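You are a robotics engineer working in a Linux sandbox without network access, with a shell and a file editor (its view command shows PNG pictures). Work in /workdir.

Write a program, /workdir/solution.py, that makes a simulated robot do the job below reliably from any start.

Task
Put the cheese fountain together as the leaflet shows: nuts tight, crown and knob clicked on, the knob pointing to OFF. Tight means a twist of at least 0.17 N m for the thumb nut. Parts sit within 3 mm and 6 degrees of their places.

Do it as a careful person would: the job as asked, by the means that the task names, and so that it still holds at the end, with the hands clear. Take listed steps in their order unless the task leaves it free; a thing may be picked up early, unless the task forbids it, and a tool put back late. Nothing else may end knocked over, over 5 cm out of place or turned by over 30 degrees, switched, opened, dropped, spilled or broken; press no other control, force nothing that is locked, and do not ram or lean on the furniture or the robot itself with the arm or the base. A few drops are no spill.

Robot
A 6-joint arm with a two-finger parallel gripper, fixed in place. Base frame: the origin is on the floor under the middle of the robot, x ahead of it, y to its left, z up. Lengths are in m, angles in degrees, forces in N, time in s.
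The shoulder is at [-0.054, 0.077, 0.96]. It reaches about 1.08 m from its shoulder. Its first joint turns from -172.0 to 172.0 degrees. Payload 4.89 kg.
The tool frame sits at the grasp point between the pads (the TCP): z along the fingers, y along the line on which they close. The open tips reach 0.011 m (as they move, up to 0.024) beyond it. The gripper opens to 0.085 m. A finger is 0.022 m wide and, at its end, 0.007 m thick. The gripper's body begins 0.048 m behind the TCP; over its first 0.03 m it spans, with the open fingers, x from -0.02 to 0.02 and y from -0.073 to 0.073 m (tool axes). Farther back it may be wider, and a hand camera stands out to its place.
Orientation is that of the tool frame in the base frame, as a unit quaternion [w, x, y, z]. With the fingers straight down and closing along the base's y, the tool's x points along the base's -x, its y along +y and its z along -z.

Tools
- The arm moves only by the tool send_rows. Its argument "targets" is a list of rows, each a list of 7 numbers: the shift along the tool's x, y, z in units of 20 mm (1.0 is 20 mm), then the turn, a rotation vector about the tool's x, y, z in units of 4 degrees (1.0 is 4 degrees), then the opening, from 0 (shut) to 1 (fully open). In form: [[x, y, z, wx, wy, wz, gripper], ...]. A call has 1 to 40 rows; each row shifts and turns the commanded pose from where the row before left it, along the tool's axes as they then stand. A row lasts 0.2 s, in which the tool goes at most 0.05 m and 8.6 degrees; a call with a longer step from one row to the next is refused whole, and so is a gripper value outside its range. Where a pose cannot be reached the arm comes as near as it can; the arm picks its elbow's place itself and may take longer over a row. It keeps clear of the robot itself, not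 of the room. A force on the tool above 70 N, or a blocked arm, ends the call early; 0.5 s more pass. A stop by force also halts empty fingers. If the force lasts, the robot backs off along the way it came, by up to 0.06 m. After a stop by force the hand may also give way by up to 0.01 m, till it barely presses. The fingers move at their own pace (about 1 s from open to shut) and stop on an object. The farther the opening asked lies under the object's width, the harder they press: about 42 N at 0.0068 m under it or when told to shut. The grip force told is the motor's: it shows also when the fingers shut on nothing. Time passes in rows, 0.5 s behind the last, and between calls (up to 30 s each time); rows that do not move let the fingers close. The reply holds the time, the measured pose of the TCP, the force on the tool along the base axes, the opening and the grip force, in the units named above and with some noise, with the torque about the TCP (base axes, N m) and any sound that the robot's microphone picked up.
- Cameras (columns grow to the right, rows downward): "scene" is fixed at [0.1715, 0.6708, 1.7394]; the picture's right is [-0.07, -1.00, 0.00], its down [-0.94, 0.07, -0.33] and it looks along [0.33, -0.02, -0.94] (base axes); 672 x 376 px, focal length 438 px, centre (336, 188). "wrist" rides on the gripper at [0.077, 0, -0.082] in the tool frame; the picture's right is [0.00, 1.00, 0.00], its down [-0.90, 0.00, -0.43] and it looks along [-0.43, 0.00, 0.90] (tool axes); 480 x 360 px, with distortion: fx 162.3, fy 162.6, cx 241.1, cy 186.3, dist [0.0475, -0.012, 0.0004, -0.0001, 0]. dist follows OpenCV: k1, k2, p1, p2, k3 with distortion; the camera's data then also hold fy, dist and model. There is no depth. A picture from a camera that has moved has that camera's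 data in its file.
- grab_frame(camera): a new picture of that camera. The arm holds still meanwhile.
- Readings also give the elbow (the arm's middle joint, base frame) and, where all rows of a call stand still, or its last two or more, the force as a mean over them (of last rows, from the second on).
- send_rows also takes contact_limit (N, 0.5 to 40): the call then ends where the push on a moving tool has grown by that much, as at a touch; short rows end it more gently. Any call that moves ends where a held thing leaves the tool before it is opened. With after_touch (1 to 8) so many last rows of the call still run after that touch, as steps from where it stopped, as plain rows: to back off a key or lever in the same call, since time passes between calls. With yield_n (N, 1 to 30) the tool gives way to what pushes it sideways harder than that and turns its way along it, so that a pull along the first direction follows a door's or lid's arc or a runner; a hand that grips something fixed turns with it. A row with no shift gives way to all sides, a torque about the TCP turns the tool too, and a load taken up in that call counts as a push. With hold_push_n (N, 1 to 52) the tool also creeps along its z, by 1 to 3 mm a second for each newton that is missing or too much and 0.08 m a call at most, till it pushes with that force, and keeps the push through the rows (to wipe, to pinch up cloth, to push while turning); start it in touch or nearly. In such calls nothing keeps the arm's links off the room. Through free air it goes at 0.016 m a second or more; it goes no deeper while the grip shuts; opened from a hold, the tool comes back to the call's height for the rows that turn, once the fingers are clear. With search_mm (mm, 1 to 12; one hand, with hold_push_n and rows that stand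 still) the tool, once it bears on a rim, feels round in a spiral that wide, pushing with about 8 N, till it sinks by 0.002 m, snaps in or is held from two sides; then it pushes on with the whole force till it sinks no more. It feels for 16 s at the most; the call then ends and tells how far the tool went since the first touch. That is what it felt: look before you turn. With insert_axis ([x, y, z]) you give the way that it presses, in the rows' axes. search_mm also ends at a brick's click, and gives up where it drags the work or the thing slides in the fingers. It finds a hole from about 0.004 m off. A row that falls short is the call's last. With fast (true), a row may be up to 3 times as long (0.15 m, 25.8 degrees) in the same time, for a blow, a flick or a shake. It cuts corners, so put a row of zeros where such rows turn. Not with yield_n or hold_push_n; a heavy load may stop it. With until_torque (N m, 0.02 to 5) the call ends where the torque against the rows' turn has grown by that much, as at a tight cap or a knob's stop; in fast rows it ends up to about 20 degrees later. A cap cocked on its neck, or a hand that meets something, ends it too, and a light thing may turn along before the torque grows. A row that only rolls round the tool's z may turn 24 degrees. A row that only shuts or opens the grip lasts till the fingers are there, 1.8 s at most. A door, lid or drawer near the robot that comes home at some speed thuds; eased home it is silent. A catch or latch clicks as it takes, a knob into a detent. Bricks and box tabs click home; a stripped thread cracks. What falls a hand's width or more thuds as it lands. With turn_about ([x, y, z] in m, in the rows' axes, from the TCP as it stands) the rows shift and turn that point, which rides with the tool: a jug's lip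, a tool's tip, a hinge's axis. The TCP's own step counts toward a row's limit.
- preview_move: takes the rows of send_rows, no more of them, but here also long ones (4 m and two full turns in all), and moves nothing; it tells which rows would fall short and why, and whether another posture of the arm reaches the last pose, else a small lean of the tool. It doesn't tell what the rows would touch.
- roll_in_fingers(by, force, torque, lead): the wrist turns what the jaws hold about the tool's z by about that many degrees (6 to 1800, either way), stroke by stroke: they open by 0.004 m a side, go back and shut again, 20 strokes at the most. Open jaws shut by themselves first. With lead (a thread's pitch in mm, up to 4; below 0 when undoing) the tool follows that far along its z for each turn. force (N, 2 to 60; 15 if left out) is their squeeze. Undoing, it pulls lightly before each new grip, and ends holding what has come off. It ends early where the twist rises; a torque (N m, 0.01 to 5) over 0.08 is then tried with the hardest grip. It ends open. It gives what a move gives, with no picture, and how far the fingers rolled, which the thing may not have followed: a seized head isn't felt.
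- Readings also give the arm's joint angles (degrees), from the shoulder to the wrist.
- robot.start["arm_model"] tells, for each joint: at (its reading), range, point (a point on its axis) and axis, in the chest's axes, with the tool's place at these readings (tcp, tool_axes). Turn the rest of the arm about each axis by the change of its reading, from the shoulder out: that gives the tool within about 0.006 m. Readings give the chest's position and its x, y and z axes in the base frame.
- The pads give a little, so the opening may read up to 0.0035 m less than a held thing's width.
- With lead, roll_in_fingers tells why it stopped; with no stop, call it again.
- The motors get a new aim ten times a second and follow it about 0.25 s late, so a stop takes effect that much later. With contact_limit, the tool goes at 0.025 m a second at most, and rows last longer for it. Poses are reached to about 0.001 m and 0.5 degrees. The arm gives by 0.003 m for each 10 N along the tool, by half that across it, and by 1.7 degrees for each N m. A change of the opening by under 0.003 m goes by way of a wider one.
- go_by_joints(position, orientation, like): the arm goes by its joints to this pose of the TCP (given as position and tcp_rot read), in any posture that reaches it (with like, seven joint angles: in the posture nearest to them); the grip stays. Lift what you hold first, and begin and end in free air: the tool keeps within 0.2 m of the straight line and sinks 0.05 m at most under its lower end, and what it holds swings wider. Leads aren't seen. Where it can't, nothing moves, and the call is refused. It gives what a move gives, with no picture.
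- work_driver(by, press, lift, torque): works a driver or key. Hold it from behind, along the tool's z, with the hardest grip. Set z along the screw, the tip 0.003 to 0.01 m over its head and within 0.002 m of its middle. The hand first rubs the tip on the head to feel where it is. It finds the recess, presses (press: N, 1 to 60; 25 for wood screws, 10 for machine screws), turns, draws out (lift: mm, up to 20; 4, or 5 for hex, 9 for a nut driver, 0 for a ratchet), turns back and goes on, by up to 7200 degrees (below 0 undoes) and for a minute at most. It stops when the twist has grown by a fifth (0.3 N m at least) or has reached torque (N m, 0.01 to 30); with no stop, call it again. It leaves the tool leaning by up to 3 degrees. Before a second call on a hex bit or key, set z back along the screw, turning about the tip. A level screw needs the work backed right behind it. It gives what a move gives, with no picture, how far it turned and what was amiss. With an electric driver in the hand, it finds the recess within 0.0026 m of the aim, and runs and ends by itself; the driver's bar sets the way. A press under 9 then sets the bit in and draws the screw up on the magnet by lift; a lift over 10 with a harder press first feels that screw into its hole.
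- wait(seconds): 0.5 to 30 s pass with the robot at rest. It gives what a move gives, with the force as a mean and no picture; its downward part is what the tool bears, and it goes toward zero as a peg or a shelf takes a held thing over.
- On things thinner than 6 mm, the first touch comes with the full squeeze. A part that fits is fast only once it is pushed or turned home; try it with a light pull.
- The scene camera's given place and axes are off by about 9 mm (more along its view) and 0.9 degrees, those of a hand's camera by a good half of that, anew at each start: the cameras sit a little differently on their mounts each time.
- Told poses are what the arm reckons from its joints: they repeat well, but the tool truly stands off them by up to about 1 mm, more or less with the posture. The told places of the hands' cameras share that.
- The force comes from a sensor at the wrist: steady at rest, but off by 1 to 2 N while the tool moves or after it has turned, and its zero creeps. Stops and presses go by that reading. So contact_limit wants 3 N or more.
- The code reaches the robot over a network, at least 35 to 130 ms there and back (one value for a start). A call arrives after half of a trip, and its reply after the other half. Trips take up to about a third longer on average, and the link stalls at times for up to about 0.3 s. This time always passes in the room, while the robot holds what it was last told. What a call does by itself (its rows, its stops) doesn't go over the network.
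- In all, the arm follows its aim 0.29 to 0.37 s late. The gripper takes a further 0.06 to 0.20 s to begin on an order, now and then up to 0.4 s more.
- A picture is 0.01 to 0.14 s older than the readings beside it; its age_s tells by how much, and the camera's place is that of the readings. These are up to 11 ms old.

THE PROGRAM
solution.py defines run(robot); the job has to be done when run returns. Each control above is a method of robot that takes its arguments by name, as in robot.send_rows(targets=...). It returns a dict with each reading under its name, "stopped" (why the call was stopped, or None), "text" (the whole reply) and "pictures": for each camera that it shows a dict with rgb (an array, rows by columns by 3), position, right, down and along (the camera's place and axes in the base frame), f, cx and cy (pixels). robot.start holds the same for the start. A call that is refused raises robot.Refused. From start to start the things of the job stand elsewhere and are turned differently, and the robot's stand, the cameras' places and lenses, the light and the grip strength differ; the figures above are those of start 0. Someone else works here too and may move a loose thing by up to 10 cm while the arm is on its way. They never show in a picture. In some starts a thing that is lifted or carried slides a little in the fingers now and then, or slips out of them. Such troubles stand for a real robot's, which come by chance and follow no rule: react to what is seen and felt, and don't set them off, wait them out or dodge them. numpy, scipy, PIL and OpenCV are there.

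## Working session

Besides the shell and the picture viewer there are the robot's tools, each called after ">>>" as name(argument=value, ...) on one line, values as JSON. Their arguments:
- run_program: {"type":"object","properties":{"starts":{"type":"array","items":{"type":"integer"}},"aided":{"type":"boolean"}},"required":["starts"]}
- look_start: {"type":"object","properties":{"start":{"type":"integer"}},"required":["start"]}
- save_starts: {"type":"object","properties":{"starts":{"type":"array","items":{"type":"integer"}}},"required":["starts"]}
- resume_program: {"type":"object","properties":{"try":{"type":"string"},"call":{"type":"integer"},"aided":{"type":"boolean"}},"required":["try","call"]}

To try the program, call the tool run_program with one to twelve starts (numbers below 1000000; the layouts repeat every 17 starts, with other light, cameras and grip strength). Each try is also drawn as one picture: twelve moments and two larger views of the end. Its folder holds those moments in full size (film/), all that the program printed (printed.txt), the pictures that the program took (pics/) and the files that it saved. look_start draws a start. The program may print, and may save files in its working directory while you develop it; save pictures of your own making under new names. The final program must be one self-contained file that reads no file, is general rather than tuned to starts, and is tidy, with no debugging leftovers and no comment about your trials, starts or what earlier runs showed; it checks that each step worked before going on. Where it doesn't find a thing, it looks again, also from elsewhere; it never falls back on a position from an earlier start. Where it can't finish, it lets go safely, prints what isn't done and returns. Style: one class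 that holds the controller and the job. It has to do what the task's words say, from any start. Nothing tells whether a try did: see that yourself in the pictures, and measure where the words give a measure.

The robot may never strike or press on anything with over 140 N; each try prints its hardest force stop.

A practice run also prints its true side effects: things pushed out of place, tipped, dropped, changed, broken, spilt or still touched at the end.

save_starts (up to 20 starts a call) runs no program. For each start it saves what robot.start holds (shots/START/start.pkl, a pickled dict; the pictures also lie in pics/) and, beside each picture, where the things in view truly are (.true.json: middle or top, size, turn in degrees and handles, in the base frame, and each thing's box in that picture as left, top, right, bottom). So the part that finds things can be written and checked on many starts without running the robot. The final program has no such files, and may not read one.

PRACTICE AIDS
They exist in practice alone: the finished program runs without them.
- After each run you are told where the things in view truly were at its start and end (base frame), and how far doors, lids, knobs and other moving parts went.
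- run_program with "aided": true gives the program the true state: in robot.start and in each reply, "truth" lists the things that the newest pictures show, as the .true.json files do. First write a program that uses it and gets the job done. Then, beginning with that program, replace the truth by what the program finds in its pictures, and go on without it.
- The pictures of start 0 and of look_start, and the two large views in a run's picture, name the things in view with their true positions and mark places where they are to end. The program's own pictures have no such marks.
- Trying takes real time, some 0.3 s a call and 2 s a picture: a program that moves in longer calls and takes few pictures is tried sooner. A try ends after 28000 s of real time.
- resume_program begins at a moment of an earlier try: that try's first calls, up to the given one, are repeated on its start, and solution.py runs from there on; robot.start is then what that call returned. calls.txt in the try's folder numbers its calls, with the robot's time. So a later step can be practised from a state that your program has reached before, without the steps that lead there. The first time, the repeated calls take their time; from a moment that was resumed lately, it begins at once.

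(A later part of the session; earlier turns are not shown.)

```bash
cd /workdir/dev && wc -l *.py && cat p1_vision.py p2_edges.py
```

```text
    61 ba.py
    10 build.py
    47 ctl.py
    35 dry.py
    12 e1.py
    33 e2.py
    12 e3.py
    26 e4.py
    35 e5.py
    21 e6.py
    17 geo.py
    51 harness.py
    61 lib.py
     5 m10.py
     8 m11.py
    14 m12.py
    20 m13.py
    24 m14.py
    23 m2.py
    14 m3.py
    15 m4.py
     8 m5.py
    21 m6.py
     5 m7.py
     9 m8.py
    21 m9.py
    20 meas.py
    21 mont.py
   126 p1_vision.py
   234 p2_edges.py
    74 p3_parts.py
   149 p4_arm.py
   101 p5_room.py
   364 p6_job.py
    15 show.py
    32 x1.py
    12 x2.py
    24 x3.py
    28 x4.py
    29 x5.py
     8 xcommon.py
  1845 total
"""Puts the cheese fountain together in the order of its leaflet.

Lengths are in metres and angles in degrees. Parts are found by fitting the edges of
their known shapes to pictures; the hand camera is calibrated anew in every run.
"""
from types import SimpleNamespace

import cv2
import numpy as np
from scipy.ndimage import gaussian_filter1d, maximum_filter
from scipy.optimize import least_squares
from scipy.sparse import coo_matrix
from scipy.sparse.csgraph import connected_components
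from scipy.spatial.transform import Rotation

MM = 0.001
UP = np.array([0.0, 0.0, 1.0])


# ---------------------------------------------------------------- geometry

def unit(v):
    return v / (np.linalg.norm(v, axis=-1, keepdims=True) + 1e-12)


def turn(vector):
    """Rotation matrix of a rotation vector."""
    return Rotation.from_rotvec(vector, degrees=True).as_matrix()


def turn_vector(matrix):
    return Rotation.from_matrix(matrix).as_rotvec(degrees=True)


def heading(yaw):
    return np.array([np.cos(np.radians(yaw)), np.sin(np.radians(yaw)), 0.0])


def bearing_of(vector):
    return float(np.degrees(np.arctan2(vector[1], vector[0])))


def wrap(angle, period=360.0):
    return (angle + period / 2) % period - period / 2


def pose(place, axes=np.eye(3)):
    return SimpleNamespace(place=np.array(place, float), axes=axes)


def shifted(at, by):
    return pose(at.place + by, at.axes)


def swung(at, vector, pivot):
    return pose(pivot + turn(vector) @ (at.place - pivot), turn(vector) @ at.axes)


def joined(frame, at):
    """A pose that is given in a frame, in that frame's own surroundings."""
    return pose(frame.place + frame.axes @ at.place, frame.axes @ at.axes)


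def seen_from(frame, at):
    return pose((at.place - frame.place) @ frame.axes, frame.axes.T @ at.axes)


def tilt_of(at):
    return float(np.degrees(np.arccos(np.clip(at.axes[2, 2], -1, 1))))


def yaw_of(at):
    return bearing_of(at.axes[:, 1]) - 90


# ---------------------------------------------------------------- pictures

def make_view(picture, correction=np.zeros(6)):
    """A picture with its camera, moved by a correction (mm and degrees, camera axes)."""
    axes = np.array([picture["right"], picture["down"], picture["along"]], float).T
    axes = Rotation.from_matrix(axes).as_matrix()
    rgb = np.ascontiguousarray(picture["rgb"], np.uint8)
    view = SimpleNamespace(
        rgb=rgb, told_place=np.array(picture["position"], float), told_axes=axes,
        focal=np.array([picture["f"], picture.get("fy", picture["f"])], float),
        centre=np.array([picture["cx"], picture["cy"]], float) - 0.5,
        dist=np.array(picture.get("dist", np.zeros(5)), float),
        tone=cv2.GaussianBlur(np.log(rgb.astype(np.float32) + 40), (0, 0), 0.6),
        clear=np.ones(rgb.shape[:2], np.float32))
    correct_view(view, correction)
    return view


def correct_view(view, correction):
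    view.place = view.told_place + view.told_axes @ correction[:3] * MM
    view.axes = view.told_axes @ turn(correction[3:])


def project(view, points):
    """Pixels of points; those that the lens cannot show land far outside the picture."""
    local = (points - view.place) @ view.axes
    depth = np.maximum(local[..., 2], 1e-4)
    x, y = local[..., 0] / depth, local[..., 1] / depth
    r2 = np.minimum(x * x + y * y, 4.0)
    k1, k2, p1, p2, k3 = view.dist
    gain = 1 + r2 * (k1 + r2 * (k2 + r2 * k3))
    shear = 2 * (p1 * np.clip(y, -2, 2) + p2 * np.clip(x, -2, 2))
    flat = np.stack([x * (gain + shear) + p2 * r2, y * (gain + shear) + p1 * r2], -1)
    return np.clip(flat * view.focal + view.centre, -9000, 9000)


def camera_rays(view, pixels):
    lens = np.array([[view.focal[0], 0, view.centre[0]], [0, view.focal[1], view.centre[1]], [0, 0, 1]])
    pixels = np.asarray(pixels, float).reshape(-1, 1, 2)
    flat = cv2.undistortPointsIter(pixels, lens, view.dist, None, None, (3, 20, 1e-9))[:, 0]
    return np.c_[flat, np.ones(len(flat))]


def on_level(view, pixels, height):
    rays = camera_rays(view, pixels) @ view.axes.T
    return view.place + rays * (height - view.place[2]) / rays[:, 2:]


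def sample(image, pixels, kind=cv2.INTER_LINEAR):
    """Values of an image at a two-dimensional array of pixels; zero outside it."""
    return cv2.remap(image, pixels.astype(np.float32), None, kind)


# ---------------------------------------------------------------- shapes and their edges

def lathe(profile, rings=(), sides=(), at=(0, 0)):
    """A turned body: (radius, height) corners in mm, and the corners and walls that show as edges."""
    return SimpleNamespace(profile=np.array(profile, float) * MM, rings=rings, sides=sides,
                           at=np.array([*at, 0], float) * MM)


def shape(*lathes, lines=()):
    """A part made of turned bodies and straight edges (chains of corners in mm), its foot's middle as origin."""
    lines = [np.array(pair, float) * MM for corners in lines for pair in zip(corners, corners[1:])]
    return SimpleNamespace(lathes=lathes, lines=lines)


def hidden(form, points, eye):
    """Which points the shape's turned bodies hide from the eye (all in the shape's axes)."""
    sight = eye - points
    rise = np.where(np.abs(sight[:, 2]) < 1e-6, 1e-6, sight[:, 2])
    length = np.linalg.norm(sight, axis=1)
    result = np.zeros(len(points), bool)
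    for body in form.lathes:
        for (r0, z0), (r1, z1) in zip(body.profile, body.profile[1:]):
            t0, dt = (z0 - points[:, 2]) / rise, (z1 - z0) / rise
            start = (points - body.at + sight * t0[:, None])[:, :2]
            run = sight[:, :2] * dt[:, None]
            a = (run * run).sum(1) - (r1 - r0) ** 2 + 1e-18
            b = (start * run).sum(1) - r0 * (r1 - r0)
            square = b * b - a * ((start * start).sum(1) - r0 ** 2)
            for sign in (-1, 1):
                s = (-b + sign * np.sqrt(np.abs(square))) / a
                t = t0 + s * dt
                result |= (square > 0) & (s >= 0) & (s <= 1) & (t * length > MM) & (t < 1)
    return result


def outline(form, eye, step):
    """Points and tangents of the edges that the eye sees (all in the shape's axes)."""
    points, tangents, lines = [np.zeros((0, 3))], [np.zeros((0, 3))], list(form.lines)
    for body in form.lathes:
        for radius, height in body.profile[list(body.rings)]:
            angle = np.linspace(0, 2 * np.pi, max(8, int(2 * np.pi * radius / step)), endpoint=False)
            spoke = np.c_[np.cos(angle), np.sin(angle), 0 * angle]
            points.append(body.at + radius * spoke + height * UP)
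            tangents.append(np.cross(UP, spoke))
        toward = eye - body.at
        for wall in body.sides:
            (r0, z0), (r1, z1) = body.profile[wall:wall + 2]
            cosine = (r0 + (r1 - r0) / (z1 - z0) * (toward[2] - z0)) / np.hypot(*toward[:2])
            for sign in (-1, 1) if abs(cosine) < 1 else ():
                spoke = heading(bearing_of(toward) + sign * np.degrees(np.arccos(cosine)))
                lines.append([body.at + r0 * spoke + z0 * UP, body.at + r1 * spoke + z1 * UP])
    for start, end in lines:
        count = max(1, round(np.linalg.norm(np.cross(end - start, unit(eye - (start + end) / 2))) / step))
        points.append(start + (np.arange(count)[:, None] + 0.5) / count * (end - start))
        tangents.append(np.tile(unit(end - start), (count, 1)))
    points, tangents = np.vstack(points), np.vstack(tangents)
    seen = ~hidden(form, points, eye)
    return points[seen], tangents[seen]


def edges_in_view(form, at, view, others=(), spacing=2.5):
    """Visible edge points of a placed shape, with their pixels and directions in the picture."""
    eye = (view.place - at.place) @ at.axes
    middle = np.mean([b.at + UP * z for b in form.lathes for z in b.profile[[*b.rings, *b.sides], 1]]
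                     + [line.mean(0) for line in form.lines], axis=0)
    points, tangents = outline(form, eye, spacing * np.linalg.norm(eye - middle) / view.focal[0])
    points, tangents = at.place + points @ at.axes.T, tangents @ at.axes.T
    pixels = project(view, points)
    along = unit(project(view, points + 1e-4 * tangents) - pixels)
    keep = np.all((pixels > 4) & (pixels < np.array(view.rgb.shape[1::-1]) - 5), axis=1)
    if keep.any():
        keep &= sample(view.clear, pixels[None])[0] > 0.9
    for other, where in others:
        keep &= ~hidden(other, (points - where.place) @ where.axes, (view.place - where.place) @ where.axes)
    return points[keep], pixels[keep], along[keep]


def grain_map(view, blur):
    """For each pixel, the doubled angle of its edge as a vector as long as the edge is distinct."""
    cache = view.__dict__.setdefault("grain", {})
    if blur not in cache:
        tone = cv2.GaussianBlur(view.tone, (0, 0), 0.6)
        gx, gy = cv2.Scharr(tone, -1, 1, 0) / 32, cv2.Scharr(tone, -1, 0, 1) / 32
        power = (gx * gx + gy * gy).mean(2)
        grain = np.dstack([(gy * gy - gx * gx).mean(2), -2 * (gx * gy).mean(2)])
        grain /= (power + 0.3 * cv2.GaussianBlur(power, (0, 0), 1.5) + 0.018 ** 2)[..., None]
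        cache[blur] = cv2.GaussianBlur(grain, (0, 0), blur)
    return cache[blur]


def agreement(view, pixels, along, blur):
    """How well the picture's edges at these pixels run in the given directions, from -1 to 1."""
    grain = sample(grain_map(view, blur), pixels)
    x, y = along[..., 0], along[..., 1]
    return grain[..., 0] * (x * x - y * y) + grain[..., 1] * 2 * x * y


def match(form, at, views, others=()):
    """Agreement of a placed shape with the pictures; edges of each direction count alike."""
    total, count = np.zeros(4), np.full(4, 3.0)
    for view in views:
        _, pixels, along = edges_in_view(form, at, view, others)
        if len(pixels):
            group = np.round(np.arctan2(along[:, 1], along[:, 0]) * 4 / np.pi).astype(int) % 4
            total += np.bincount(group, agreement(view, pixels[None], along[None], 0.5)[0], 4)
            count += np.bincount(group, None, 4)
    return np.mean(total / count)


def edge_profiles(view, pixels, along, offsets):
    """Strength of edges met on short lines across the expected ones."""
    across = along[:, ::-1] * [1, -1]
    line = pixels[:, None] + across[:, None] * offsets[:, None]
    tone = sum(sample(view.tone, line + k * along[:, None], cv2.INTER_CUBIC) for k in (-1.2, 0, 1.2)) / 3
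    slope = gaussian_filter1d(tone, 1.2, axis=1, order=1, mode="nearest") / (offsets[1] - offsets[0])
    power = (slope * slope).mean(2)
    inside = sample(view.clear, line) > 0.99
    return power * inside / (gaussian_filter1d(power, 8, axis=1) + 0.012 ** 2), across


def fit(form, at, views, slack, others=(), widths=(2.0, 1.4, 1.0, 0.7, 0.7), about=None):
    """Draws a shape onto the edges near it, in ever narrower bands (pixels).

    slack tells how far it may plausibly shift (mm) and turn, in the frame about (its own if
    left out). The result carries its match as score.
    """
    first, about, drift = at, about or at, np.zeros(6)
    stiffness = 1 / np.maximum(np.array(slack, float), 1e-3) ** 2
    offsets = np.arange(-6, 6.01, 0.25)
    at = pose(at.place, at.axes)
    for width in widths:
        strengths, levers = [], []
        for view in views:
            points, pixels, along = edges_in_view(form, at, view, others)
            if len(points) < 4:
                continue
            strength, across = edge_profiles(view, pixels, along, offsets)
            moves = [axis * MM for axis in about.axes.T]
            moves += [np.cross(np.radians(axis), points - about.place) for axis in about.axes.T]
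            levers.append(np.stack([((project(view, points + 0.1 * move) - pixels) * across).sum(1) * 10
                                    for move in moves], 1))
            strengths.append(strength)
        if not levers:
            break
        strength, lever = np.vstack(strengths), np.vstack(levers)
        change = np.zeros(6)
        for _ in range(15):
            pull = strength * np.exp(-0.5 * ((offsets - (lever @ change)[:, None]) / width) ** 2)
            mass = pull.sum(1) + 1e-9
            weighted = lever.T * mass / (mass + 8 * width)
            change = np.linalg.solve(weighted @ lever + np.diag(stiffness),
                                     weighted @ (pull @ offsets / mass) - stiffness * drift)
        drift = drift + change
        swing = turn(about.axes @ drift[3:])
        at = pose(about.place + about.axes @ drift[:3] * MM + swing @ (first.place - about.place), swing @ first.axes)
    at.score = match(form, at, views, others)
    return at


def contrast(form, at, views, others=()):
    """How the colour inside a placed shape differs from that round it (logarithms of red, green, blue)."""
    steps = []
    for view in views:
        pixels = edges_in_view(form, at, view, others)[1]
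        if len(pixels) > 8:
            inner, outer = (sample(view.tone, (pixels + share * (pixels - pixels.mean(0)))[None])[0]
                            for share in (-0.25, 0.8))
            steps.append(np.median(inner, 0) - np.median(outer, 0))
    return np.median(steps, 0) if steps else np.zeros(3)


def sweep(form, at, views, shifts, blur, others=()):
    """Match of a shape at each of many small shifts from a pose."""
    total, count = np.zeros(len(shifts)), np.full(len(shifts), 8.0)
    for view in views:
        eye = (view.place - at.place) @ at.axes
        points, tangents = outline(form, eye, 3 * np.linalg.norm(eye) / view.focal[0])
        points, tangents = at.place + points @ at.axes.T, tangents @ at.axes.T
        for other, where in others:
            keep = ~hidden(other, (points - where.place) @ where.axes, (view.place - where.place) @ where.axes)
            points, tangents = points[keep], tangents[keep]
        if len(points) < 4:
            continue
        skip = 1 + len(points) // 110
        points, tangents = points[::skip], tangents[::skip]
        along = unit(project(view, points + 1e-4 * tangents) - project(view, points))
        pixels = project(view, points + shifts[:, None])
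        clear = sample(view.clear, pixels)
        total += (agreement(view, pixels, along, blur) * clear).sum(1)
        count += 0.85 * clear.sum(1) + 0.15 * len(points)
    return total / count


def grid(half, step):
    line = np.arange(-round(half / step), round(half / step) + 1) * step
    return np.array([(x, y, 0.0) for x in line for y in line])


def search(form, at, views, radius, count=6, others=()):
    """The best places for a shape on its level within a radius, each fitted, best first."""
    tile = grid(0.03, 0.003)
    places, scores = [], []
    for middle in grid(radius, 0.063):
        if np.linalg.norm(middle) < radius + 0.03:
            places.append(at.place + middle + tile)
            scores.append(sweep(form, pose(at.place + middle, at.axes), views, tile, 1.2, others))
    places, scores, found = np.vstack(places), np.hstack(scores), []
    for _ in range(count):
        best = places[scores.argmax()]
        scores[np.linalg.norm(places - best, axis=1) < 0.008] = -1
        found.append(fit(form, pose(best, at.axes), views, (5, 5, 0, 0, 0, 0), others, (2.0, 1.2, 0.8)))
    return sorted(found, key=lambda one: -one.score)


def best_turn(form, at, views, angles, others=()):
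    """The pose, turned about its own axis by the angle at which the shape matches best."""
    return max((pose(at.place, at.axes @ turn(angle * UP)) for angle in angles),
               key=lambda one: match(form, one, views, others))


def pointer_yaw(knob, views):
    """The direction of the white mark on the red knob's top."""
    yaws = np.arange(0, 360, 2)
    spokes = np.array([heading(yaw) for yaw in yaws])
    points = knob.place + 17.5 * MM * UP + spokes[:, None] * np.arange(5, 12)[:, None] * MM
    whiteness = 0
    for view in views:
        green = sample(view.tone, project(view, points))[..., 1].mean(1)
        whiteness += (green - np.median(green)) / np.linalg.norm(view.place - knob.place) ** 2
    whiteness = gaussian_filter1d(whiteness, 3, mode="wrap")
    near = np.abs(wrap(yaws - yaws[whiteness.argmax()])) < 30
    return bearing_of((np.maximum(whiteness - whiteness.max() / 2, 0) * near) @ spokes)
```

```bash
cd /workdir/dev && cat p3_parts.py p4_arm.py p5_room.py
```

```text
# ---------------------------------------------------------------- the kit

TABLE_HEIGHT = 0.74
REST_HEIGHT = 9 * MM
THREAD_LEAD = 1 * MM


def tier_shape(skirt, waist, collar, foot, top):
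    profile = [(skirt, 0), waist, (collar, foot), (collar, top), (collar - 4.1, top), (collar - 4.1, top - 15)]
    return shape(lathe(profile, (0, 2, 3, 4, 5), (0, 1, 2)))


SHAPES = {
    "base": shape(
        lathe([(0, 70.6), (85.9, 70.7), (107.9, 98.6), (108.7, 95.6), (89, 66.5), (79.5, 66.4), (86.6, 0)],
              (1, 2, 3), (3, 5)),
        lathe([(3.95, 70.7), (3.95, 88.7), (2.2, 90.7)], (0, 2), (0,)),
        *[lathe([(2.9, 70.7), (2.9, 83.5), (1.6, 85.5)], (0, 2), (0,), (0, side * 56)) for side in (-1, 1)],
        lathe([(2.5, 38.6), (2.5, 50), (0, 50)], (1,), (0,), (-132.2, 0)),
        lines=[[(-95, 34.6, 38.6), (-156.7, 34.6, 38.6), (-156.7, 34.6, 3.3), (-156.7, -34.6, 3.3),
                (-156.7, -34.6, 38.6), (-95, -34.6, 38.6)]]),
    "auger": shape(lathe([(13.7, 0), (13.7, 25.5), (13, 142), (5.6, 150), (5.6, 156.2), (2.85, 156.2), (2.85, 178),
                          (1.4, 181), (0, 181)], (0, 4, 7), (0, 5, 6))),
    "rest": shape(lathe([(27.5, 0), (27.7, 6), (13.7, 6.1), (13.7, 9), (13.7, 34.5), (13, 162), (3, 165), (3, 190)],
                        (0, 1, 3), (0, 3))),
    "empty rest": shape(lathe([(27.5, 0), (27.7, 8), (4, 9), (4, 30)])),
    "tower": shape(
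        lathe([(25.5, 3.3), (25.5, 63.7), (23, 63.7), (23, 101.3), (20.5, 101.3), (20.5, 135), (18.2, 135),
               (18.2, 168.1), (14.1, 168.1), (14.1, 0)], (0, 1, 3, 5, 7, 8), (0, 2, 4, 6)),
        *[lathe([(3.5, 0), (3.5, 3.3)], (1,), (), (0, side * 56)) for side in (-1, 1)],
        lines=[[(27, 70, 3.3), (27, -70, 3.3), (-27, -70, 3.3), (-27, 70, 3.3), (27, 70, 3.3)]]),
    "nut": shape(lathe([(6.8, 0), (6.8, 8.3), (12.3, 8.3), (12.3, 22.1), (2.9, 22.1), (2.9, 0)],
                       (0, 2, 3, 4), (0, 2))),
    "large tier": tier_shape(67.7, (51.7, 16.7), 27.5, 25.8, 37.3),
    "medium tier": tier_shape(53.8, (42.5, 13.6), 25, 21.8, 33.3),
    "small tier": tier_shape(42, (35.5, 10.3), 22.5, 18.5, 30),
    "crown": shape(lathe([(22.2, 0), (22.2, 12), (28.5, 26.3), (25.7, 26.6), (19.3, 13.4), (14, 13.4), (14, 11.4)],
                         (0, 2, 3, 4, 5), (0, 1))),
    "bearing": shape(lathe([(12, 0), (12, 8.6), (17.3, 8.6), (17.3, 11.4), (7.6, 11.4), (7.6, 34.1), (3.3, 34.1),
                            (3.3, 0)], (0, 2, 3, 5, 6), (0, 2, 4))),
    "knob": shape(lathe([(14.4, 0), (14.7, 17), (0, 17)], (0, 1), (0,))),
    "cup": shape(lathe([(18.8, 0), (25.3, 66), (0, 68)], (0, 1), (0,))),
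}


def seat(host, offset, mouth, entry=None):
    """Where a part belongs on its host, and how far above that place its close fit begins
    and it first overlaps the host (mm)."""
    return SimpleNamespace(host=host, offset=np.array(offset) * MM, mouth=mouth * MM, entry=(entry or mouth) * MM)


SEATS = {
    "auger": seat("base", (0, 0, 69.8), 21),
    "tower": seat("base", (0, 0, 69.8), 17, 160),
    "nut 1": seat("base", (0, -56, 79), 7),
    "nut 2": seat("base", (0, 56, 79), 7),
    "large tier": seat("tower", (0, 0, 41.4), 38, 140),
    "medium tier": seat("tower", (0, 0, 83), 34, 98),
    "small tier": seat("tower", (0, 0, 120), 33, 61),
    "crown": seat("tower", (0, 0, 156.6), 12, 25),
    "bearing": seat("tower", (0, 0, 161.4), 20),
    "knob": seat("base", (-132.2, 0, 39), 11),
}


def kind_of(name):
    return name.rstrip("0123456789 ")


def footprint(name):
    """The radius that a thing takes up on the table."""
    return max(radius for radius, height in SHAPES[kind_of(name)].lathes[0].profile if height < 0.04)


# ---------------------------------------------------------------- the hand and the arm

FULL_OPENING = 0.085
ARM_AXIS = np.array([0.06, 0.0, 0.96])
ARM_LENGTH = 0.817


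def hand_axes(yaw, pitch):
    """Tool axes with the fingers tipped from straight down by pitch toward yaw, the camera behind them."""
    return turn([0, 0, yaw]) @ turn([0, 180 - pitch, 0])


def tip_depth(width):
    """How far the finger tips reach beyond the TCP at an opening."""
    return np.sqrt(0.057 ** 2 - (width / 2 - 0.0054) ** 2) - 0.0326


def chain(start, end, radius, count):
    return np.c_[np.linspace(start, end, count), np.full(count, radius)]


def hand_balls(width):
    """Balls (x, y, z, radius) that cover the hand, in the tool's axes."""
    y, tip = width / 2 / MM, tip_depth(width) / MM
    quarter = np.vstack([
        chain((7.5, y + 3.5, tip - 3.5), (7.5, y + 3.5, tip - 35), 3.8, 7),
        chain((2, y + 3.5, tip - 3.5), (2, y + 3.5, tip - 8), 3.8, 2),
        chain((1, y + 7.5, tip - 13), (4, y + 8, tip - 43), 7.5, 5),
        chain((9, y + 8, tip - 43), (12, 13, -77), 7, 7),
        chain((7, y + 21, tip - 49), (7, 61, -74 - y / 4), 7, 7),
        chain((3, 53, -78), (3, 40, -83), 10, 2),
        chain((0, 8, -62), (0, 28, -82), 14, 3),
        chain((24, 6, -111), (15, 19, -111), 14, 2)])
    middle = np.vstack([
        chain((0, 0, -130), (0, 0, -270), 39, 6),
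        chain((45, 0, -114), (70, 0, -102), 7, 3),
        chain((82, -5, -95), (82, 5, -95), 18, 2),
        chain((-44, -6, -91), (-44, 6, -91), 16, 2),
        chain((-44, -6, -105), (-44, 6, -105), 16, 2)])
    return np.vstack([quarter * [a, b, 1, 1] for a in (-1, 1) for b in (-1, 1)] + [middle]) * MM


def placed(balls, at):
    return np.c_[at.place + balls[:, :3] @ at.axes.T, balls[:, 3]]


def arm_posture(tool):
    """Spare reach, the last joint's angle and balls round the wrist for a pose of the tool."""
    wrist = tool.place - 0.2417 * tool.axes[:, 2] - ARM_AXIS
    offset = np.degrees(np.arcsin(min(1.0, 0.134 / np.hypot(*wrist[:2]))))
    left = heading(bearing_of(wrist) - offset + 90)
    link = unit(np.cross(tool.axes[:, 2], left))
    spare = ARM_LENGTH - np.linalg.norm(wrist - 0.1 * link - 0.134 * left)
    roll = np.degrees(np.arctan2(link @ tool.axes[:, 1], -link @ tool.axes[:, 0]))
    corner = ARM_AXIS + wrist - 0.1 * link
    balls = np.vstack([chain(corner - 0.02 * link, corner + 0.06 * link, 0.043, 3),
                       chain(corner - 0.05 * left, corner - 0.15 * left, 0.05, 3)])
    return spare, roll, balls


def reachable(tool):
    spare, roll, _ = arm_posture(tool)
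    return spare > 0.008 and abs(roll) < 168


def mask_hand(view, tool, width, margin):
    """Marks the pixels of a hand-camera picture that the hand itself covers."""
    height, across = view.rgb.shape[:2]
    pixels = np.dstack(np.meshgrid(np.arange(1, across, 3), np.arange(1, height, 3)))
    rays = unit(camera_rays(view, pixels) @ view.axes.T)
    balls = hand_balls(width)
    balls = placed(balls[balls[:, 0] < 0.04], tool)
    toward = balls[:, :3] - view.place
    limit = np.sqrt((toward ** 2).sum(1) - (balls[:, 3] + margin) ** 2)
    clear = np.all(rays @ toward.T < limit, axis=1).reshape(pixels.shape[:2])
    view.clear = cv2.resize(clear.astype(np.float32), (across, height))


def line_poses(start, end, step, angle=7.0):
    """Poses along a straight move that speeds up and slows down gently."""
    swing = turn_vector(end.axes @ start.axes.T)
    need = max(np.linalg.norm(end.place - start.place) / step, np.linalg.norm(swing) / angle)
    pace = np.ones(1) if need < 0.34 else np.r_[0.33, 0.67, np.ones(max(0, int(need) - 1)), 0.67, 0.33]
    return [pose(start.place + share * (end.place - start.place), turn(share * swing) @ start.axes)
            for share in np.cumsum(pace) / pace.sum()]


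# ---------------------------------------------------------------- calibration of the hand camera

def feature_tracks(views):
    """Marks that several pictures share: picture number, mark number and pixel of each sighting."""
    finder = cv2.SIFT_create(contrastThreshold=0.02, enable_precise_upscale=True)
    pixels, looks, rays = [], [], []
    for view in views:
        grey = cv2.cvtColor(view.rgb, cv2.COLOR_RGB2GRAY)
        marks, look = finder.detectAndCompute(grey, (view.clear > 0.99).astype(np.uint8))
        small = [mark.size < 8 for mark in marks]
        pixels.append(np.array([mark.pt for mark in marks])[small])
        looks.append(np.sqrt(look / look.sum(1, keepdims=True))[small])
        rays.append(unit(camera_rays(view, pixels[-1]) @ view.axes.T))
    first = np.cumsum([0] + [len(one) for one in pixels])
    pairs = []
    for i, view in enumerate(views):
        for j in range(i):
            unlike = 1 - looks[i] @ looks[j].T
            own, partner = np.arange(len(unlike)), unlike.argmin(1)
            best, second = np.sort(unlike, 1)[:, :2].T
            base, normal = view.place - views[j].place, np.cross(rays[i], rays[j][partner])
            good = (unlike.argmin(0)[partner] == own) & (best < 0.65 * second)
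            good &= np.abs(normal @ base) < 0.02 * (np.linalg.norm(normal, axis=1) + np.linalg.norm(base))
            pairs += zip(own[good] + first[i], partner[good] + first[j])
    links = coo_matrix((np.ones(len(pairs)), np.array(pairs).T), (first[-1], first[-1]))
    mark = connected_components(links, directed=False)[1]
    keep = np.bincount(mark)[mark] >= 3
    return np.repeat(np.arange(len(views)), np.diff(first))[keep], mark[keep], np.vstack(pixels)[keep]


def calibrate(views):
    """The camera's offset on its mount that makes the rays of shared marks meet, and their number."""
    number, mark, pixels = feature_tracks(views)
    seen = camera_rays(views[0], pixels)
    told_axes = np.array([view.told_axes for view in views])
    told_places = np.array([view.told_place for view in views])

    def misses(correction):
        axes = (told_axes @ turn(correction[3:]))[number]
        eyes = (told_places + told_axes @ correction[:3] * MM)[number]
        rays = unit(np.einsum("nij,nj->ni", axes, seen))
        weight = np.ones(len(rays))
        for _ in range(2):
            across = (np.eye(3) - rays[:, :, None] * rays[:, None]) * weight[:, None, None]
            left, right = np.zeros((mark.max() + 1, 3, 3)), np.zeros((mark.max() + 1, 3, 1))
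            np.add.at(left, mark, across)
            np.add.at(right, mark, across @ eyes[:, :, None])
            toward = np.linalg.solve(left + 1e-9 * np.eye(3), right)[mark, :, 0] - eyes
            weight = 1 / (toward ** 2).sum(1)
        local = np.einsum("nji,nj->ni", axes, toward)
        return (views[0].focal * (local[:, :2] / np.maximum(local[:, 2:], 0.03) - seen[:, :2])).ravel()

    result = np.zeros(6)
    for limit in (6.0, 2.0, 1.0, 0.8, 0.8):
        mark = np.unique(mark, return_inverse=True)[1]
        result = least_squares(misses, result, loss="cauchy", f_scale=limit / 3, max_nfev=15).x
        keep = np.linalg.norm(misses(result).reshape(-1, 2), axis=1) < limit
        keep &= np.bincount(mark, keep)[mark] >= 3
        number, mark, seen = number[keep], mark[keep], seen[keep]
    return result, len(mark)


# ---------------------------------------------------------------- room to move

def line_gaps(points, starts, ends):
    run, toward = ends - starts, points[:, None] - starts
    share = np.clip((toward * run).sum(2) / (run * run).sum(1), 0, 1)
    return np.linalg.norm(toward - share[..., None] * run, axis=2).min(1)


def gaps(form, at, balls):
    """Distance of each ball from the surface of a placed shape."""
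    local = (balls[:, :3] - at.place) @ at.axes
    result = [line_gaps(np.c_[np.hypot(*(local - body.at)[:, :2].T), local[:, 2]], body.profile[:-1], body.profile[1:])
              for body in form.lathes]
    if form.lines:
        result.append(line_gaps(local, *np.moveaxis(form.lines, 1, 0)))
    return np.min(result, 0) - balls[:, 3]


def room_gaps(room, balls):
    """Distance of each ball from the table and from whatever may stand round the kit's work area."""
    ahead, left, height = ((balls[:, :3] - room.place) @ room.axes).T
    beyond = [(0.29 - ahead, 0.28), (0.335 - left, 0.18), (left + 0.41, 0.08)]
    return np.min([height] + [np.maximum(inside, height - top) for inside, top in beyond], 0) - balls[:, 3]


def part_balls(form):
    """Small balls on the outer edges of a shape."""
    spokes = np.array([heading(yaw) for yaw in range(0, 360, 20)])
    points = [radius * spokes + height * UP for radius, height in form.lathes[0].profile]
    points = np.vstack(points + [np.linspace(*line, 8) for line in form.lines])
    return np.c_[points, np.full(len(points), MM)]


def grip(width, gap, across, level, pitches):
    """How to hold a part: its width, the free gap at each finger, where its axis leaves the pads'
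    end (along the tool's x) and how high over its foot (all in mm), and the pitches that suit, best first."""
    return SimpleNamespace(width=width * MM, opening=min(FULL_OPENING, (width + 2 * gap) * MM), level=level * MM,
                           point=np.array([across * MM, 0, tip_depth(width * MM)]), pitches=pitches)


GRIPS = {
    "auger": grip(26.6, 12, 10, 128, (35, 45)),
    "tower": grip(36.4, 10, 10, 139, (45, 52, 58)),
    "nut": grip(23.6, 7, 3, 8, (30, 24)),
    "large tier": grip(55, 7, 11, 27.3, (47,)),
    "medium tier": grip(50, 7, 11, 23.3, (44,)),
    "small tier": grip(45, 7, 11, 20, (35, 28)),
    "crown": grip(57, 7, 5, 12, (25, 18)),
    "bearing": grip(15.2, 10, 4, 18, (25, 18)),
    "knob": grip(29.2, 6, 1, 5, (12, 6)),
}


def tool_for(name, place, yaw, pitch):
    """The tool's pose that holds an upright part at a place."""
    how, axes = GRIPS[kind_of(name)], hand_axes(yaw, pitch)
    return pose(place + how.level * UP - axes @ how.point, axes)


def hand_yaw(tool):
    """The hand's yaw, counted on through the range of the last joint."""
    middle = bearing_of(tool.place - ARM_AXIS) - 10
    return middle + wrap(yaw_of(tool) - middle)


def within_reach(tool):
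    """The pose, drawn toward the robot as far as the arm's length calls for."""
    inward = -heading(bearing_of(tool.place - ARM_AXIS))
    for _ in range(40):
        if arm_posture(tool)[0] > 0.012:
            break
        tool = shifted(tool, 0.01 * inward)
    return tool


def turn_points(start, end):
    """A half-way point where a large turn of the hand could otherwise take the wrong way round."""
    change = hand_yaw(end) - hand_yaw(start)
    if abs(change) < 120:
        return []
    return [within_reach(pose((start.place + end.place) / 2, turn(change / 2 * UP) @ start.axes))]


def nearest_on(path, at):
    """The pose along a path that is nearest to a given one."""
    def change(a, b):
        return np.r_[b.place - a.place, 0.002 * turn_vector(b.axes @ a.axes.T)]

    options = []
    for start, end in zip(path, path[1:]):
        run = change(start, end)
        run *= np.clip(change(start, at) @ run / (run @ run + 1e-15), 0, 1)
        options.append(pose(start.place + run[:3], turn(run[3:] / 0.002) @ start.axes))
    return min(options, key=lambda one: np.linalg.norm(change(one, at)))


def yaws_about(middle, span, step=6):
    """Yaws round a preferred one, each with its cost."""
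    return [(middle + change, abs(change) / 45) for change in range(-span, span + 1, step)]
```

```bash
cd /workdir/dev && cat p6_job.py
```

```text
# ---------------------------------------------------------------- the job

SURVEY = [(-0.12, 0, 0.34, 0, 5), (-0.10, -0.18, 0.29, 0, 10), (-0.02, -0.18, 0.28, 0, 40),
          (-0.10, -0.20, 0.27, -80, 5), (-0.12, 0.08, 0.25, -50, 20), (-0.06, 0.14, 0.25, 0, 40),
          (-0.16, 0.16, 0.27, 30, 10), (-0.10, -0.10, 0.27, 90, 5), (-0.16, 0, 0.25, 150, 0)]
LOOSE_THINGS = [("rest", 1), ("tower", 1), ("bearing", 1), ("knob", 1), ("small tier", 1), ("medium tier", 1),
                ("large tier", 1), ("nut", 2), ("crown", 1), ("cup", 4)]
LEAST_SCORE = {"base": 0.3, "tower": 0.28, "rest": 0.5, "auger": 0.2}


class FountainBuilder:
    """Drives the arm and does the job. A step that cannot go on raises RuntimeError."""

    def __init__(self, robot):
        self.robot = robot
        self.clicks = 0
        self.take(robot.start)
        self.aim = self.tool
        self.opening = FULL_OPENING
        self.correction = np.zeros(6)
        self.things = {}
        self.room = None
        self.held = None
        self.in_hand = None
        self.done = []

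    # ------------------------------------------------------------ moving

    def take(self, reply):
        w, *xyz = reply["tcp_rot"]
        self.reply = reply
        self.tool = pose(reply["position"], Rotation.from_quat([*xyz, w]).as_matrix())
        self.width = min(max(reply["grip_width"], 0.0), FULL_OPENING)
        self.clicks += "click" in reply["text"]

    def send(self, poses, openings=None, **options):
        """Runs the tool through poses and tells whether it got to the last of them.

        The controller takes steps in tenths of a millimetre, so the aim is summed from rounded steps.
        """
        goals = list(zip(poses, openings or [self.opening] * len(poses)))
        for first in range(0, len(goals), 40):
            path, rows = [self.aim], []
            for goal, self.opening in goals[first:first + 40]:
                step = seen_from(path[-1], goal)
                shift, swing = step.place.round(4), turn_vector(step.axes).round(1)
                path.append(joined(path[-1], pose(shift, turn(swing))))
                rows.append(np.r_[shift / 0.02, swing / 4, self.opening / FULL_OPENING].tolist())
            self.take(self.robot.send_rows(targets=rows, **options))
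            if self.reply["stopped"]:
                on_line = "row's line" in self.reply["stopped"]
                self.aim = nearest_on(path, self.tool) if on_line else self.tool
                return False
            self.aim = path[-1]
        return True

    def slide(self, goal, step=0.01, **options):
        return self.send(line_poses(self.aim, goal, step) + [goal], **options)

    def set_opening(self, *openings):
        self.send([self.aim] * len(openings), openings)

    def balls(self, width=None):
        balls = hand_balls(self.width if width is None else width)
        if self.held:
            balls = np.vstack([balls, placed(part_balls(SHAPES[kind_of(self.held)]), self.in_hand)])
        return balls

    def clearance(self, tools, balls, skip=(), room=True):
        """The least distance to anything known of balls that ride with the tool through poses."""
        balls = np.vstack([part for tool in tools for part in (placed(balls, tool), arm_posture(tool)[2])])
        least = [gaps(SHAPES[kind_of(name)], at, balls).min() for name, at in self.things.items() if name not in skip]
        return min(least + [room_gaps(self.room, balls[room | (balls[:, 3] > 0.008)]).min()])

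    def route(self, goal, balls):
        """Way points of the lowest free way to a pose."""
        start, best = self.aim, None
        need = min(0.02, *(self.clearance([end], balls) - 0.002 for end in (start, goal)))
        lowest = min(start.place[2], goal.place[2])
        for level in [0.0, *np.arange(lowest + 0.02, 1.3, 0.02)]:
            up, over = (within_reach(shifted(end, (level - end.place[2]) * UP)) if level > end.place[2] else end
                        for end in (start, goal))
            points = [start, up, *turn_points(up, over), over, goal]
            points = [b for a, b in zip([None] + points, points) if a is not b]
            path = [at for a, b in zip(points, points[1:]) for at in line_poses(a, b, 0.015, 6)]
            if all(arm_posture(at)[0] > 0.002 and abs(arm_posture(at)[1]) < 171 for at in path):
                room = self.clearance(path, balls)
                if room >= need:
                    return points
                if room > 0.003 and (best is None or room > best[0] + MM):
                    best = room, points
        if best is None:
            raise RuntimeError("there is no free way for the hand")
        return best[1]

    def travel(self, goal, opening=None):
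        balls = self.balls() if opening is None else np.vstack([self.balls(), self.balls(opening)])
        points = self.route(goal, balls)
        if opening is not None:
            self.opening = opening
        step, angle = (0.03, 6) if self.held else (0.045, 8)
        if not self.send([at for a, b in zip(points, points[1:]) for at in line_poses(a, b, step, angle)] + [goal]):
            raise RuntimeError(f"the hand was stopped on its way ({self.reply['stopped']})")
        self.aim = shifted(self.aim, (self.tool.place - self.aim.place) / 2)

    # ------------------------------------------------------------ looking

    def look(self, margin=0.003):
        view = make_view(self.robot.grab_frame(camera="wrist")["pictures"]["wrist"], self.correction)
        view.tool = self.tool
        mask_hand(view, self.tool, self.width, margin)
        return view

    def screens(self, *skip):
        """The things that are large enough to hide others."""
        things = dict(self.things)
        if self.held:
            things[self.held] = joined(self.tool, self.in_hand)
        return [(SHAPES[kind_of(name)], at) for name, at in things.items()
                if name not in skip and (name in ("base", "tower", self.held) or "tier" in name)]

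    def find_base(self):
        view = make_view(self.robot.grab_frame(camera="scene")["pictures"]["scene"])
        bowl = shape(SHAPES["base"].lathes[0])
        place = search(bowl, pose(on_level(view, view.centre, TABLE_HEIGHT)[0]), [view], 0.45, 3)[0].place
        return best_turn(SHAPES["base"], pose(place), [view], range(0, 360, 2))

    def survey(self):
        self.room = self.things["base"] = self.find_base()
        self.slide(pose([*self.aim.place[:2], 1.1], self.aim.axes), 0.04)
        views = []
        for *place, yaw, pitch in SURVEY:
            self.slide(joined(self.room, pose(place, hand_axes(yaw, pitch))), 0.045)
            views.append(self.look(0.009))
        self.correction, _ = calibrate(views)
        for view in views:
            correct_view(view, self.correction)
            mask_hand(view, view.tool, self.width, 0.003)
        base = search(SHAPES["base"], self.room, views, 0.05, 2)[0]
        base = best_turn(SHAPES["base"], base, views, range(-10, 11, 2))
        self.room = self.things["base"] = fit(SHAPES["base"], base, views, (5, 5, 5, 0, 0, 3))
        middle = joined(self.room, pose([-0.04, -0.03, 0])).place
        for kind, count in LOOSE_THINGS:
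            found = self.candidates(kind, middle, 0.38, views[:7])[:count]
            for number, at in enumerate(found):
                self.things[f"{kind} {number + 1}" if count > 1 else kind] = at

    def candidates(self, kind, middle, radius, views):
        """Where things of a kind may stand, apart from those known, best first."""
        form, screens, found = SHAPES[kind], self.screens(), []
        for at in search(shape(form.lathes[0]), pose(middle), views, radius, 12, screens[:1]):
            if kind == "tower":
                at = best_turn(form, at, views, range(0, 180, 3), screens)
            found.append(fit(form, at, views, (3, 3, 0, 0, 0, 3 * (kind == "tower")), screens))
        taken = [(at.place, footprint(name)) for name, at in self.things.items() if at.place[2] < middle[2] + 0.02]
        result = []
        for at in sorted(found, key=lambda one: -one.score):
            free = all(np.linalg.norm((at.place - place)[:2]) > size + footprint(kind) - 0.005 for place, size in taken)
            if free and self.looks_right(kind, at, views):
                result.append(at)
                taken.append((at.place, footprint(kind)))
        return result

    def looks_right(self, kind, at, views):
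        red, green, _ = contrast(shape(SHAPES[kind].lathes[0]), at, views)
        return at.score > LEAST_SCORE.get(kind, 0.36) and (kind == "cup" or (red - green > 0.25) == (kind in ("knob", "bearing")))

    # ------------------------------------------------------------ picking up

    def plan_hand(self, name, place, yaws, pitches, rise, skip=()):
        """The hand's yaw and pitch with the most room for holding a part at a place and over it."""
        how, best = GRIPS[kind_of(name)], None
        balls = np.vstack([hand_balls(how.opening), hand_balls(how.width)])
        for rank, pitch in enumerate(pitches):
            for yaw, cost in yaws:
                tools = [shifted(tool_for(name, place, yaw, pitch), up * UP) for up in np.linspace(0, rise, 4)]
                if reachable(tools[0]) and reachable(tools[-1]):
                    room = self.clearance(tools, balls, (name, *skip), room=False)
                    merit = min(room, 0.008) / MM + min(room, 0.02) / 0.006 - cost - rank
                    if room > 0.002 and (best is None or merit > best[0]):
                        best = merit, yaw, pitch
        if best is None:
            raise RuntimeError(f"the hand has no room at the {name}")
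        return best[1:]

    def foot_of(self, name):
        return shifted(self.things["rest"], REST_HEIGHT * UP) if name == "auger" else self.things[name]

    def seat_of(self, name):
        return joined(self.things[SEATS[name].host], pose(SEATS[name].offset))

    def plan_grasp(self, name):
        at, how = self.foot_of(name), GRIPS[kind_of(name)]
        yaws = yaws_about(bearing_of(at.place - ARM_AXIS), 174)
        if name == "knob":
            yaws = yaws_about(yaw_of(at), 48)
        return self.plan_hand(name, at.place, yaws, how.pitches, 0.04, ["rest"] * (name == "auger"))

    def plan_mounting(self, name, pitch):
        """The hand's yaw for putting the held part on its seat."""
        at = self.seat_of(name)
        if name in ("tower", "knob"):
            return yaw_of(at) + wrap(yaw_of(self.tool) - yaw_of(self.part()), 180 if name == "tower" else 360)
        if kind_of(name) == "nut":
            return np.mean(self.stroke_range(name, at.place, pitch))
        yaws = yaws_about(bearing_of(at.place - ARM_AXIS), 60)
        return self.plan_hand(name, at.place, yaws, [pitch], SEATS[name].entry + 0.02, self.done)[0]

    def pick(self, name):
        how, stand = GRIPS[kind_of(name)], "rest" if name == "auger" else name
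        yaw, pitch = self.plan_grasp(name)

        def grasp():
            return tool_for(name, self.foot_of(name).place, yaw, pitch)

        back = -0.06 * grasp().axes[:, 2] if name in ("auger", "tower") else 0.04 * UP
        self.travel(shifted(grasp(), back), how.opening)
        views = [self.look()]
        self.check_place(stand, views)
        if not self.slide(grasp(), contact_limit=4):
            raise RuntimeError(f"the hand met something near the {name}")
        views.append(self.look())
        self.check_place(stand, views)
        if np.linalg.norm(grasp().place - self.tool.place) > 1.2 * MM:
            self.slide(shifted(self.aim, grasp().place - self.tool.place))
        self.set_opening(how.width + 0.004, 0)
        if abs(self.width - how.width) > 0.004:
            raise RuntimeError(f"the fingers missed the {name}")
        self.held, self.in_hand = name, seen_from(self.tool, self.foot_of(name))
        self.in_hand.place[1] = 0
        left = self.things.pop(stand)
        if name == "auger":
            self.things["empty rest"] = left
        self.slide(shifted(self.aim, 0.035 * UP))
        self.see_held([self.look()])
        return pitch

    def check_place(self, name, views):
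        kind = kind_of(name)
        at = fit(SHAPES[kind], self.things[name], views, (3, 3, 0.3, 0, 0, 3 * (name == "tower")), self.screens(name))
        if at.score < 0.3:
            raise RuntimeError(f"the {name} is not where it was")
        self.things[name] = pose(at.place, turn(pointer_yaw(at, views) * UP)) if name == "knob" else at

    def part(self):
        return joined(self.tool, self.in_hand)

    def see_held(self, views):
        how = GRIPS[kind_of(self.held)]
        about = pose(joined(self.tool, pose(how.point)).place + 0.008 * UP, turn(yaw_of(self.tool) * UP))
        at = fit(SHAPES[kind_of(self.held)], self.part(), views, (0.5, 0.3, 0.5, 0.3, 1.5, self.held == "tower"), about=about)
        self.in_hand = seen_from(self.tool, at)

    def force(self):
        self.send([self.aim] * 3)
        return np.array(self.reply["mean force"])

    def tool_at(self, at):
        """The tool's pose that puts the held part at a pose."""
        return joined(at, seen_from(self.in_hand, pose(np.zeros(3))))

    def see_fountain(self, host, views):
        """Measures the base anew, with all that is on it, and then the host of the next part."""
        old = self.things["base"]
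        new = fit(SHAPES["base"], old, views, (2, 2, 0.1, 0, 0, 0.7), self.screens("base"))
        for name in ["base", *self.done]:
            self.things[name] = joined(new, seen_from(old, self.things[name]))
        if host != "base":
            self.things[host] = fit(SHAPES[host], self.things[host], views, (0.7, 0.7, 0.2, 0, 0, 0), self.screens(host))

    def bring(self, name, yaw):
        """Carries the held part to just over the mouth of its seat."""
        where = SEATS[name]

        def over(height):
            at = self.seat_of(name)
            spin = yaw_of(self.part()) + yaw - yaw_of(self.tool)
            if name in ("tower", "knob"):
                spin += wrap(yaw_of(at) - spin, 180)
            return self.tool_at(pose(at.place + height * UP, turn(spin * UP)))

        self.travel(over(where.entry + (0.03 if name == "tower" else 0.012)))
        views = []
        for height in (where.mouth + 0.005, where.mouth + 0.003):
            views.append(self.look())
            self.see_fountain(where.host, views)
            self.see_held(views[-1:])
            if self.aim.place[2] > over(where.entry + 0.008).place[2]:
                self.slide(over(where.entry + 0.005))
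            if where.entry > where.mouth or len(views) > 1:
                self.slide(over(height), contact_limit=5)
        self.centre_on(self.seat_of(name).place)

    def centre_on(self, place):
        for _ in range(2):
            miss = (place - self.part().place) * [1, 1, 0]
            if np.abs(miss).max() < 0.6 * MM:
                break
            self.send([shifted(self.aim, 0.8 * miss * (np.abs(miss) > 0.6 * MM))])

    def sink(self, depth, limit=4, step=0.002):
        count = int(np.ceil(depth / step))
        return self.send([shifted(self.aim, -depth * (k + 1) / count * UP) for k in range(count)], contact_limit=limit)

    def height_over_seat(self):
        return self.part().place[2] - self.seat_of(self.held).place[2]

    def let_go(self):
        name, at = self.held, self.part()
        self.set_opening(GRIPS[kind_of(name)].opening)
        self.held, self.things[name] = None, pose(at.place, turn(yaw_of(at) * UP))

    # ------------------------------------------------------------ the nuts

    def stroke_range(self, name, place, pitch):
        """The highest and the lowest yaw between which the hand can turn round a nut on its stud."""
        balls = hand_balls(GRIPS["nut"].opening)
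        balls = balls[balls[:, 2] < 0.005]
        free = []
        for yaw in bearing_of(self.things["base"].place - place) + np.arange(-90, 91, 3):
            tool = tool_for(name, place, yaw, pitch)
            if reachable(shifted(tool, 0.005 * UP)) and self.clearance([shifted(tool, -0.006 * UP)], balls, [name]) > 0.004:
                free.append(yaw)
        runs = np.split(free, np.flatnonzero(np.diff(free) > 4) + 1)
        longest = max(runs, key=len)
        if len(longest) < 8:
            raise RuntimeError("the hand has no room to turn the nut")
        return longest[-1], longest[0]

    def arc(self, place, first, last, pitch, angle):
        """Poses of the hand on its way round a nut."""
        count = max(1, int(np.ceil(abs(last - first) / angle)))
        pace = np.r_[0.5, np.ones(count - 1), 0.5]
        return [tool_for("nut", place, first + share * (last - first), pitch) for share in np.cumsum(pace) / count]

    def twist(self, place, count=8):
        """The mean torque reading about an upright axis through a place."""
        total = 0.0
        for _ in range(count):
            self.send([self.aim])
            total += self.reply["wrist_torque"][2] + np.cross(self.tool.place - place, self.reply["force"])[2]
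        return total / count

    def run_down(self, name):
        """Turns a nut stroke by stroke until it meets the tower's plate."""
        pitch, wide, light = 35, 0.033, 0.0205
        place = self.things[name].place
        high, low = self.stroke_range(name, place, pitch)
        turned = 0
        while turned < 9 * 360:
            yaw = low + wrap(yaw_of(self.aim) - low)
            back = [self.aim, *self.arc(place, yaw, high, pitch, 8.4)]
            self.send(back + back[-1:] * 2, [wide] * (len(back) + 1) + [light])
            if not self.send(self.arc(place, high, low, pitch, 8.4), until_torque=0.12):
                return place, high, low, turned + wrap(high - yaw_of(self.tool))
            turned += high - low
            place = place - (high - low) / 360 * THREAD_LEAD * UP
        raise RuntimeError("the nut does not draw tight")


def run(robot):
    FountainBuilder(robot).build()
```

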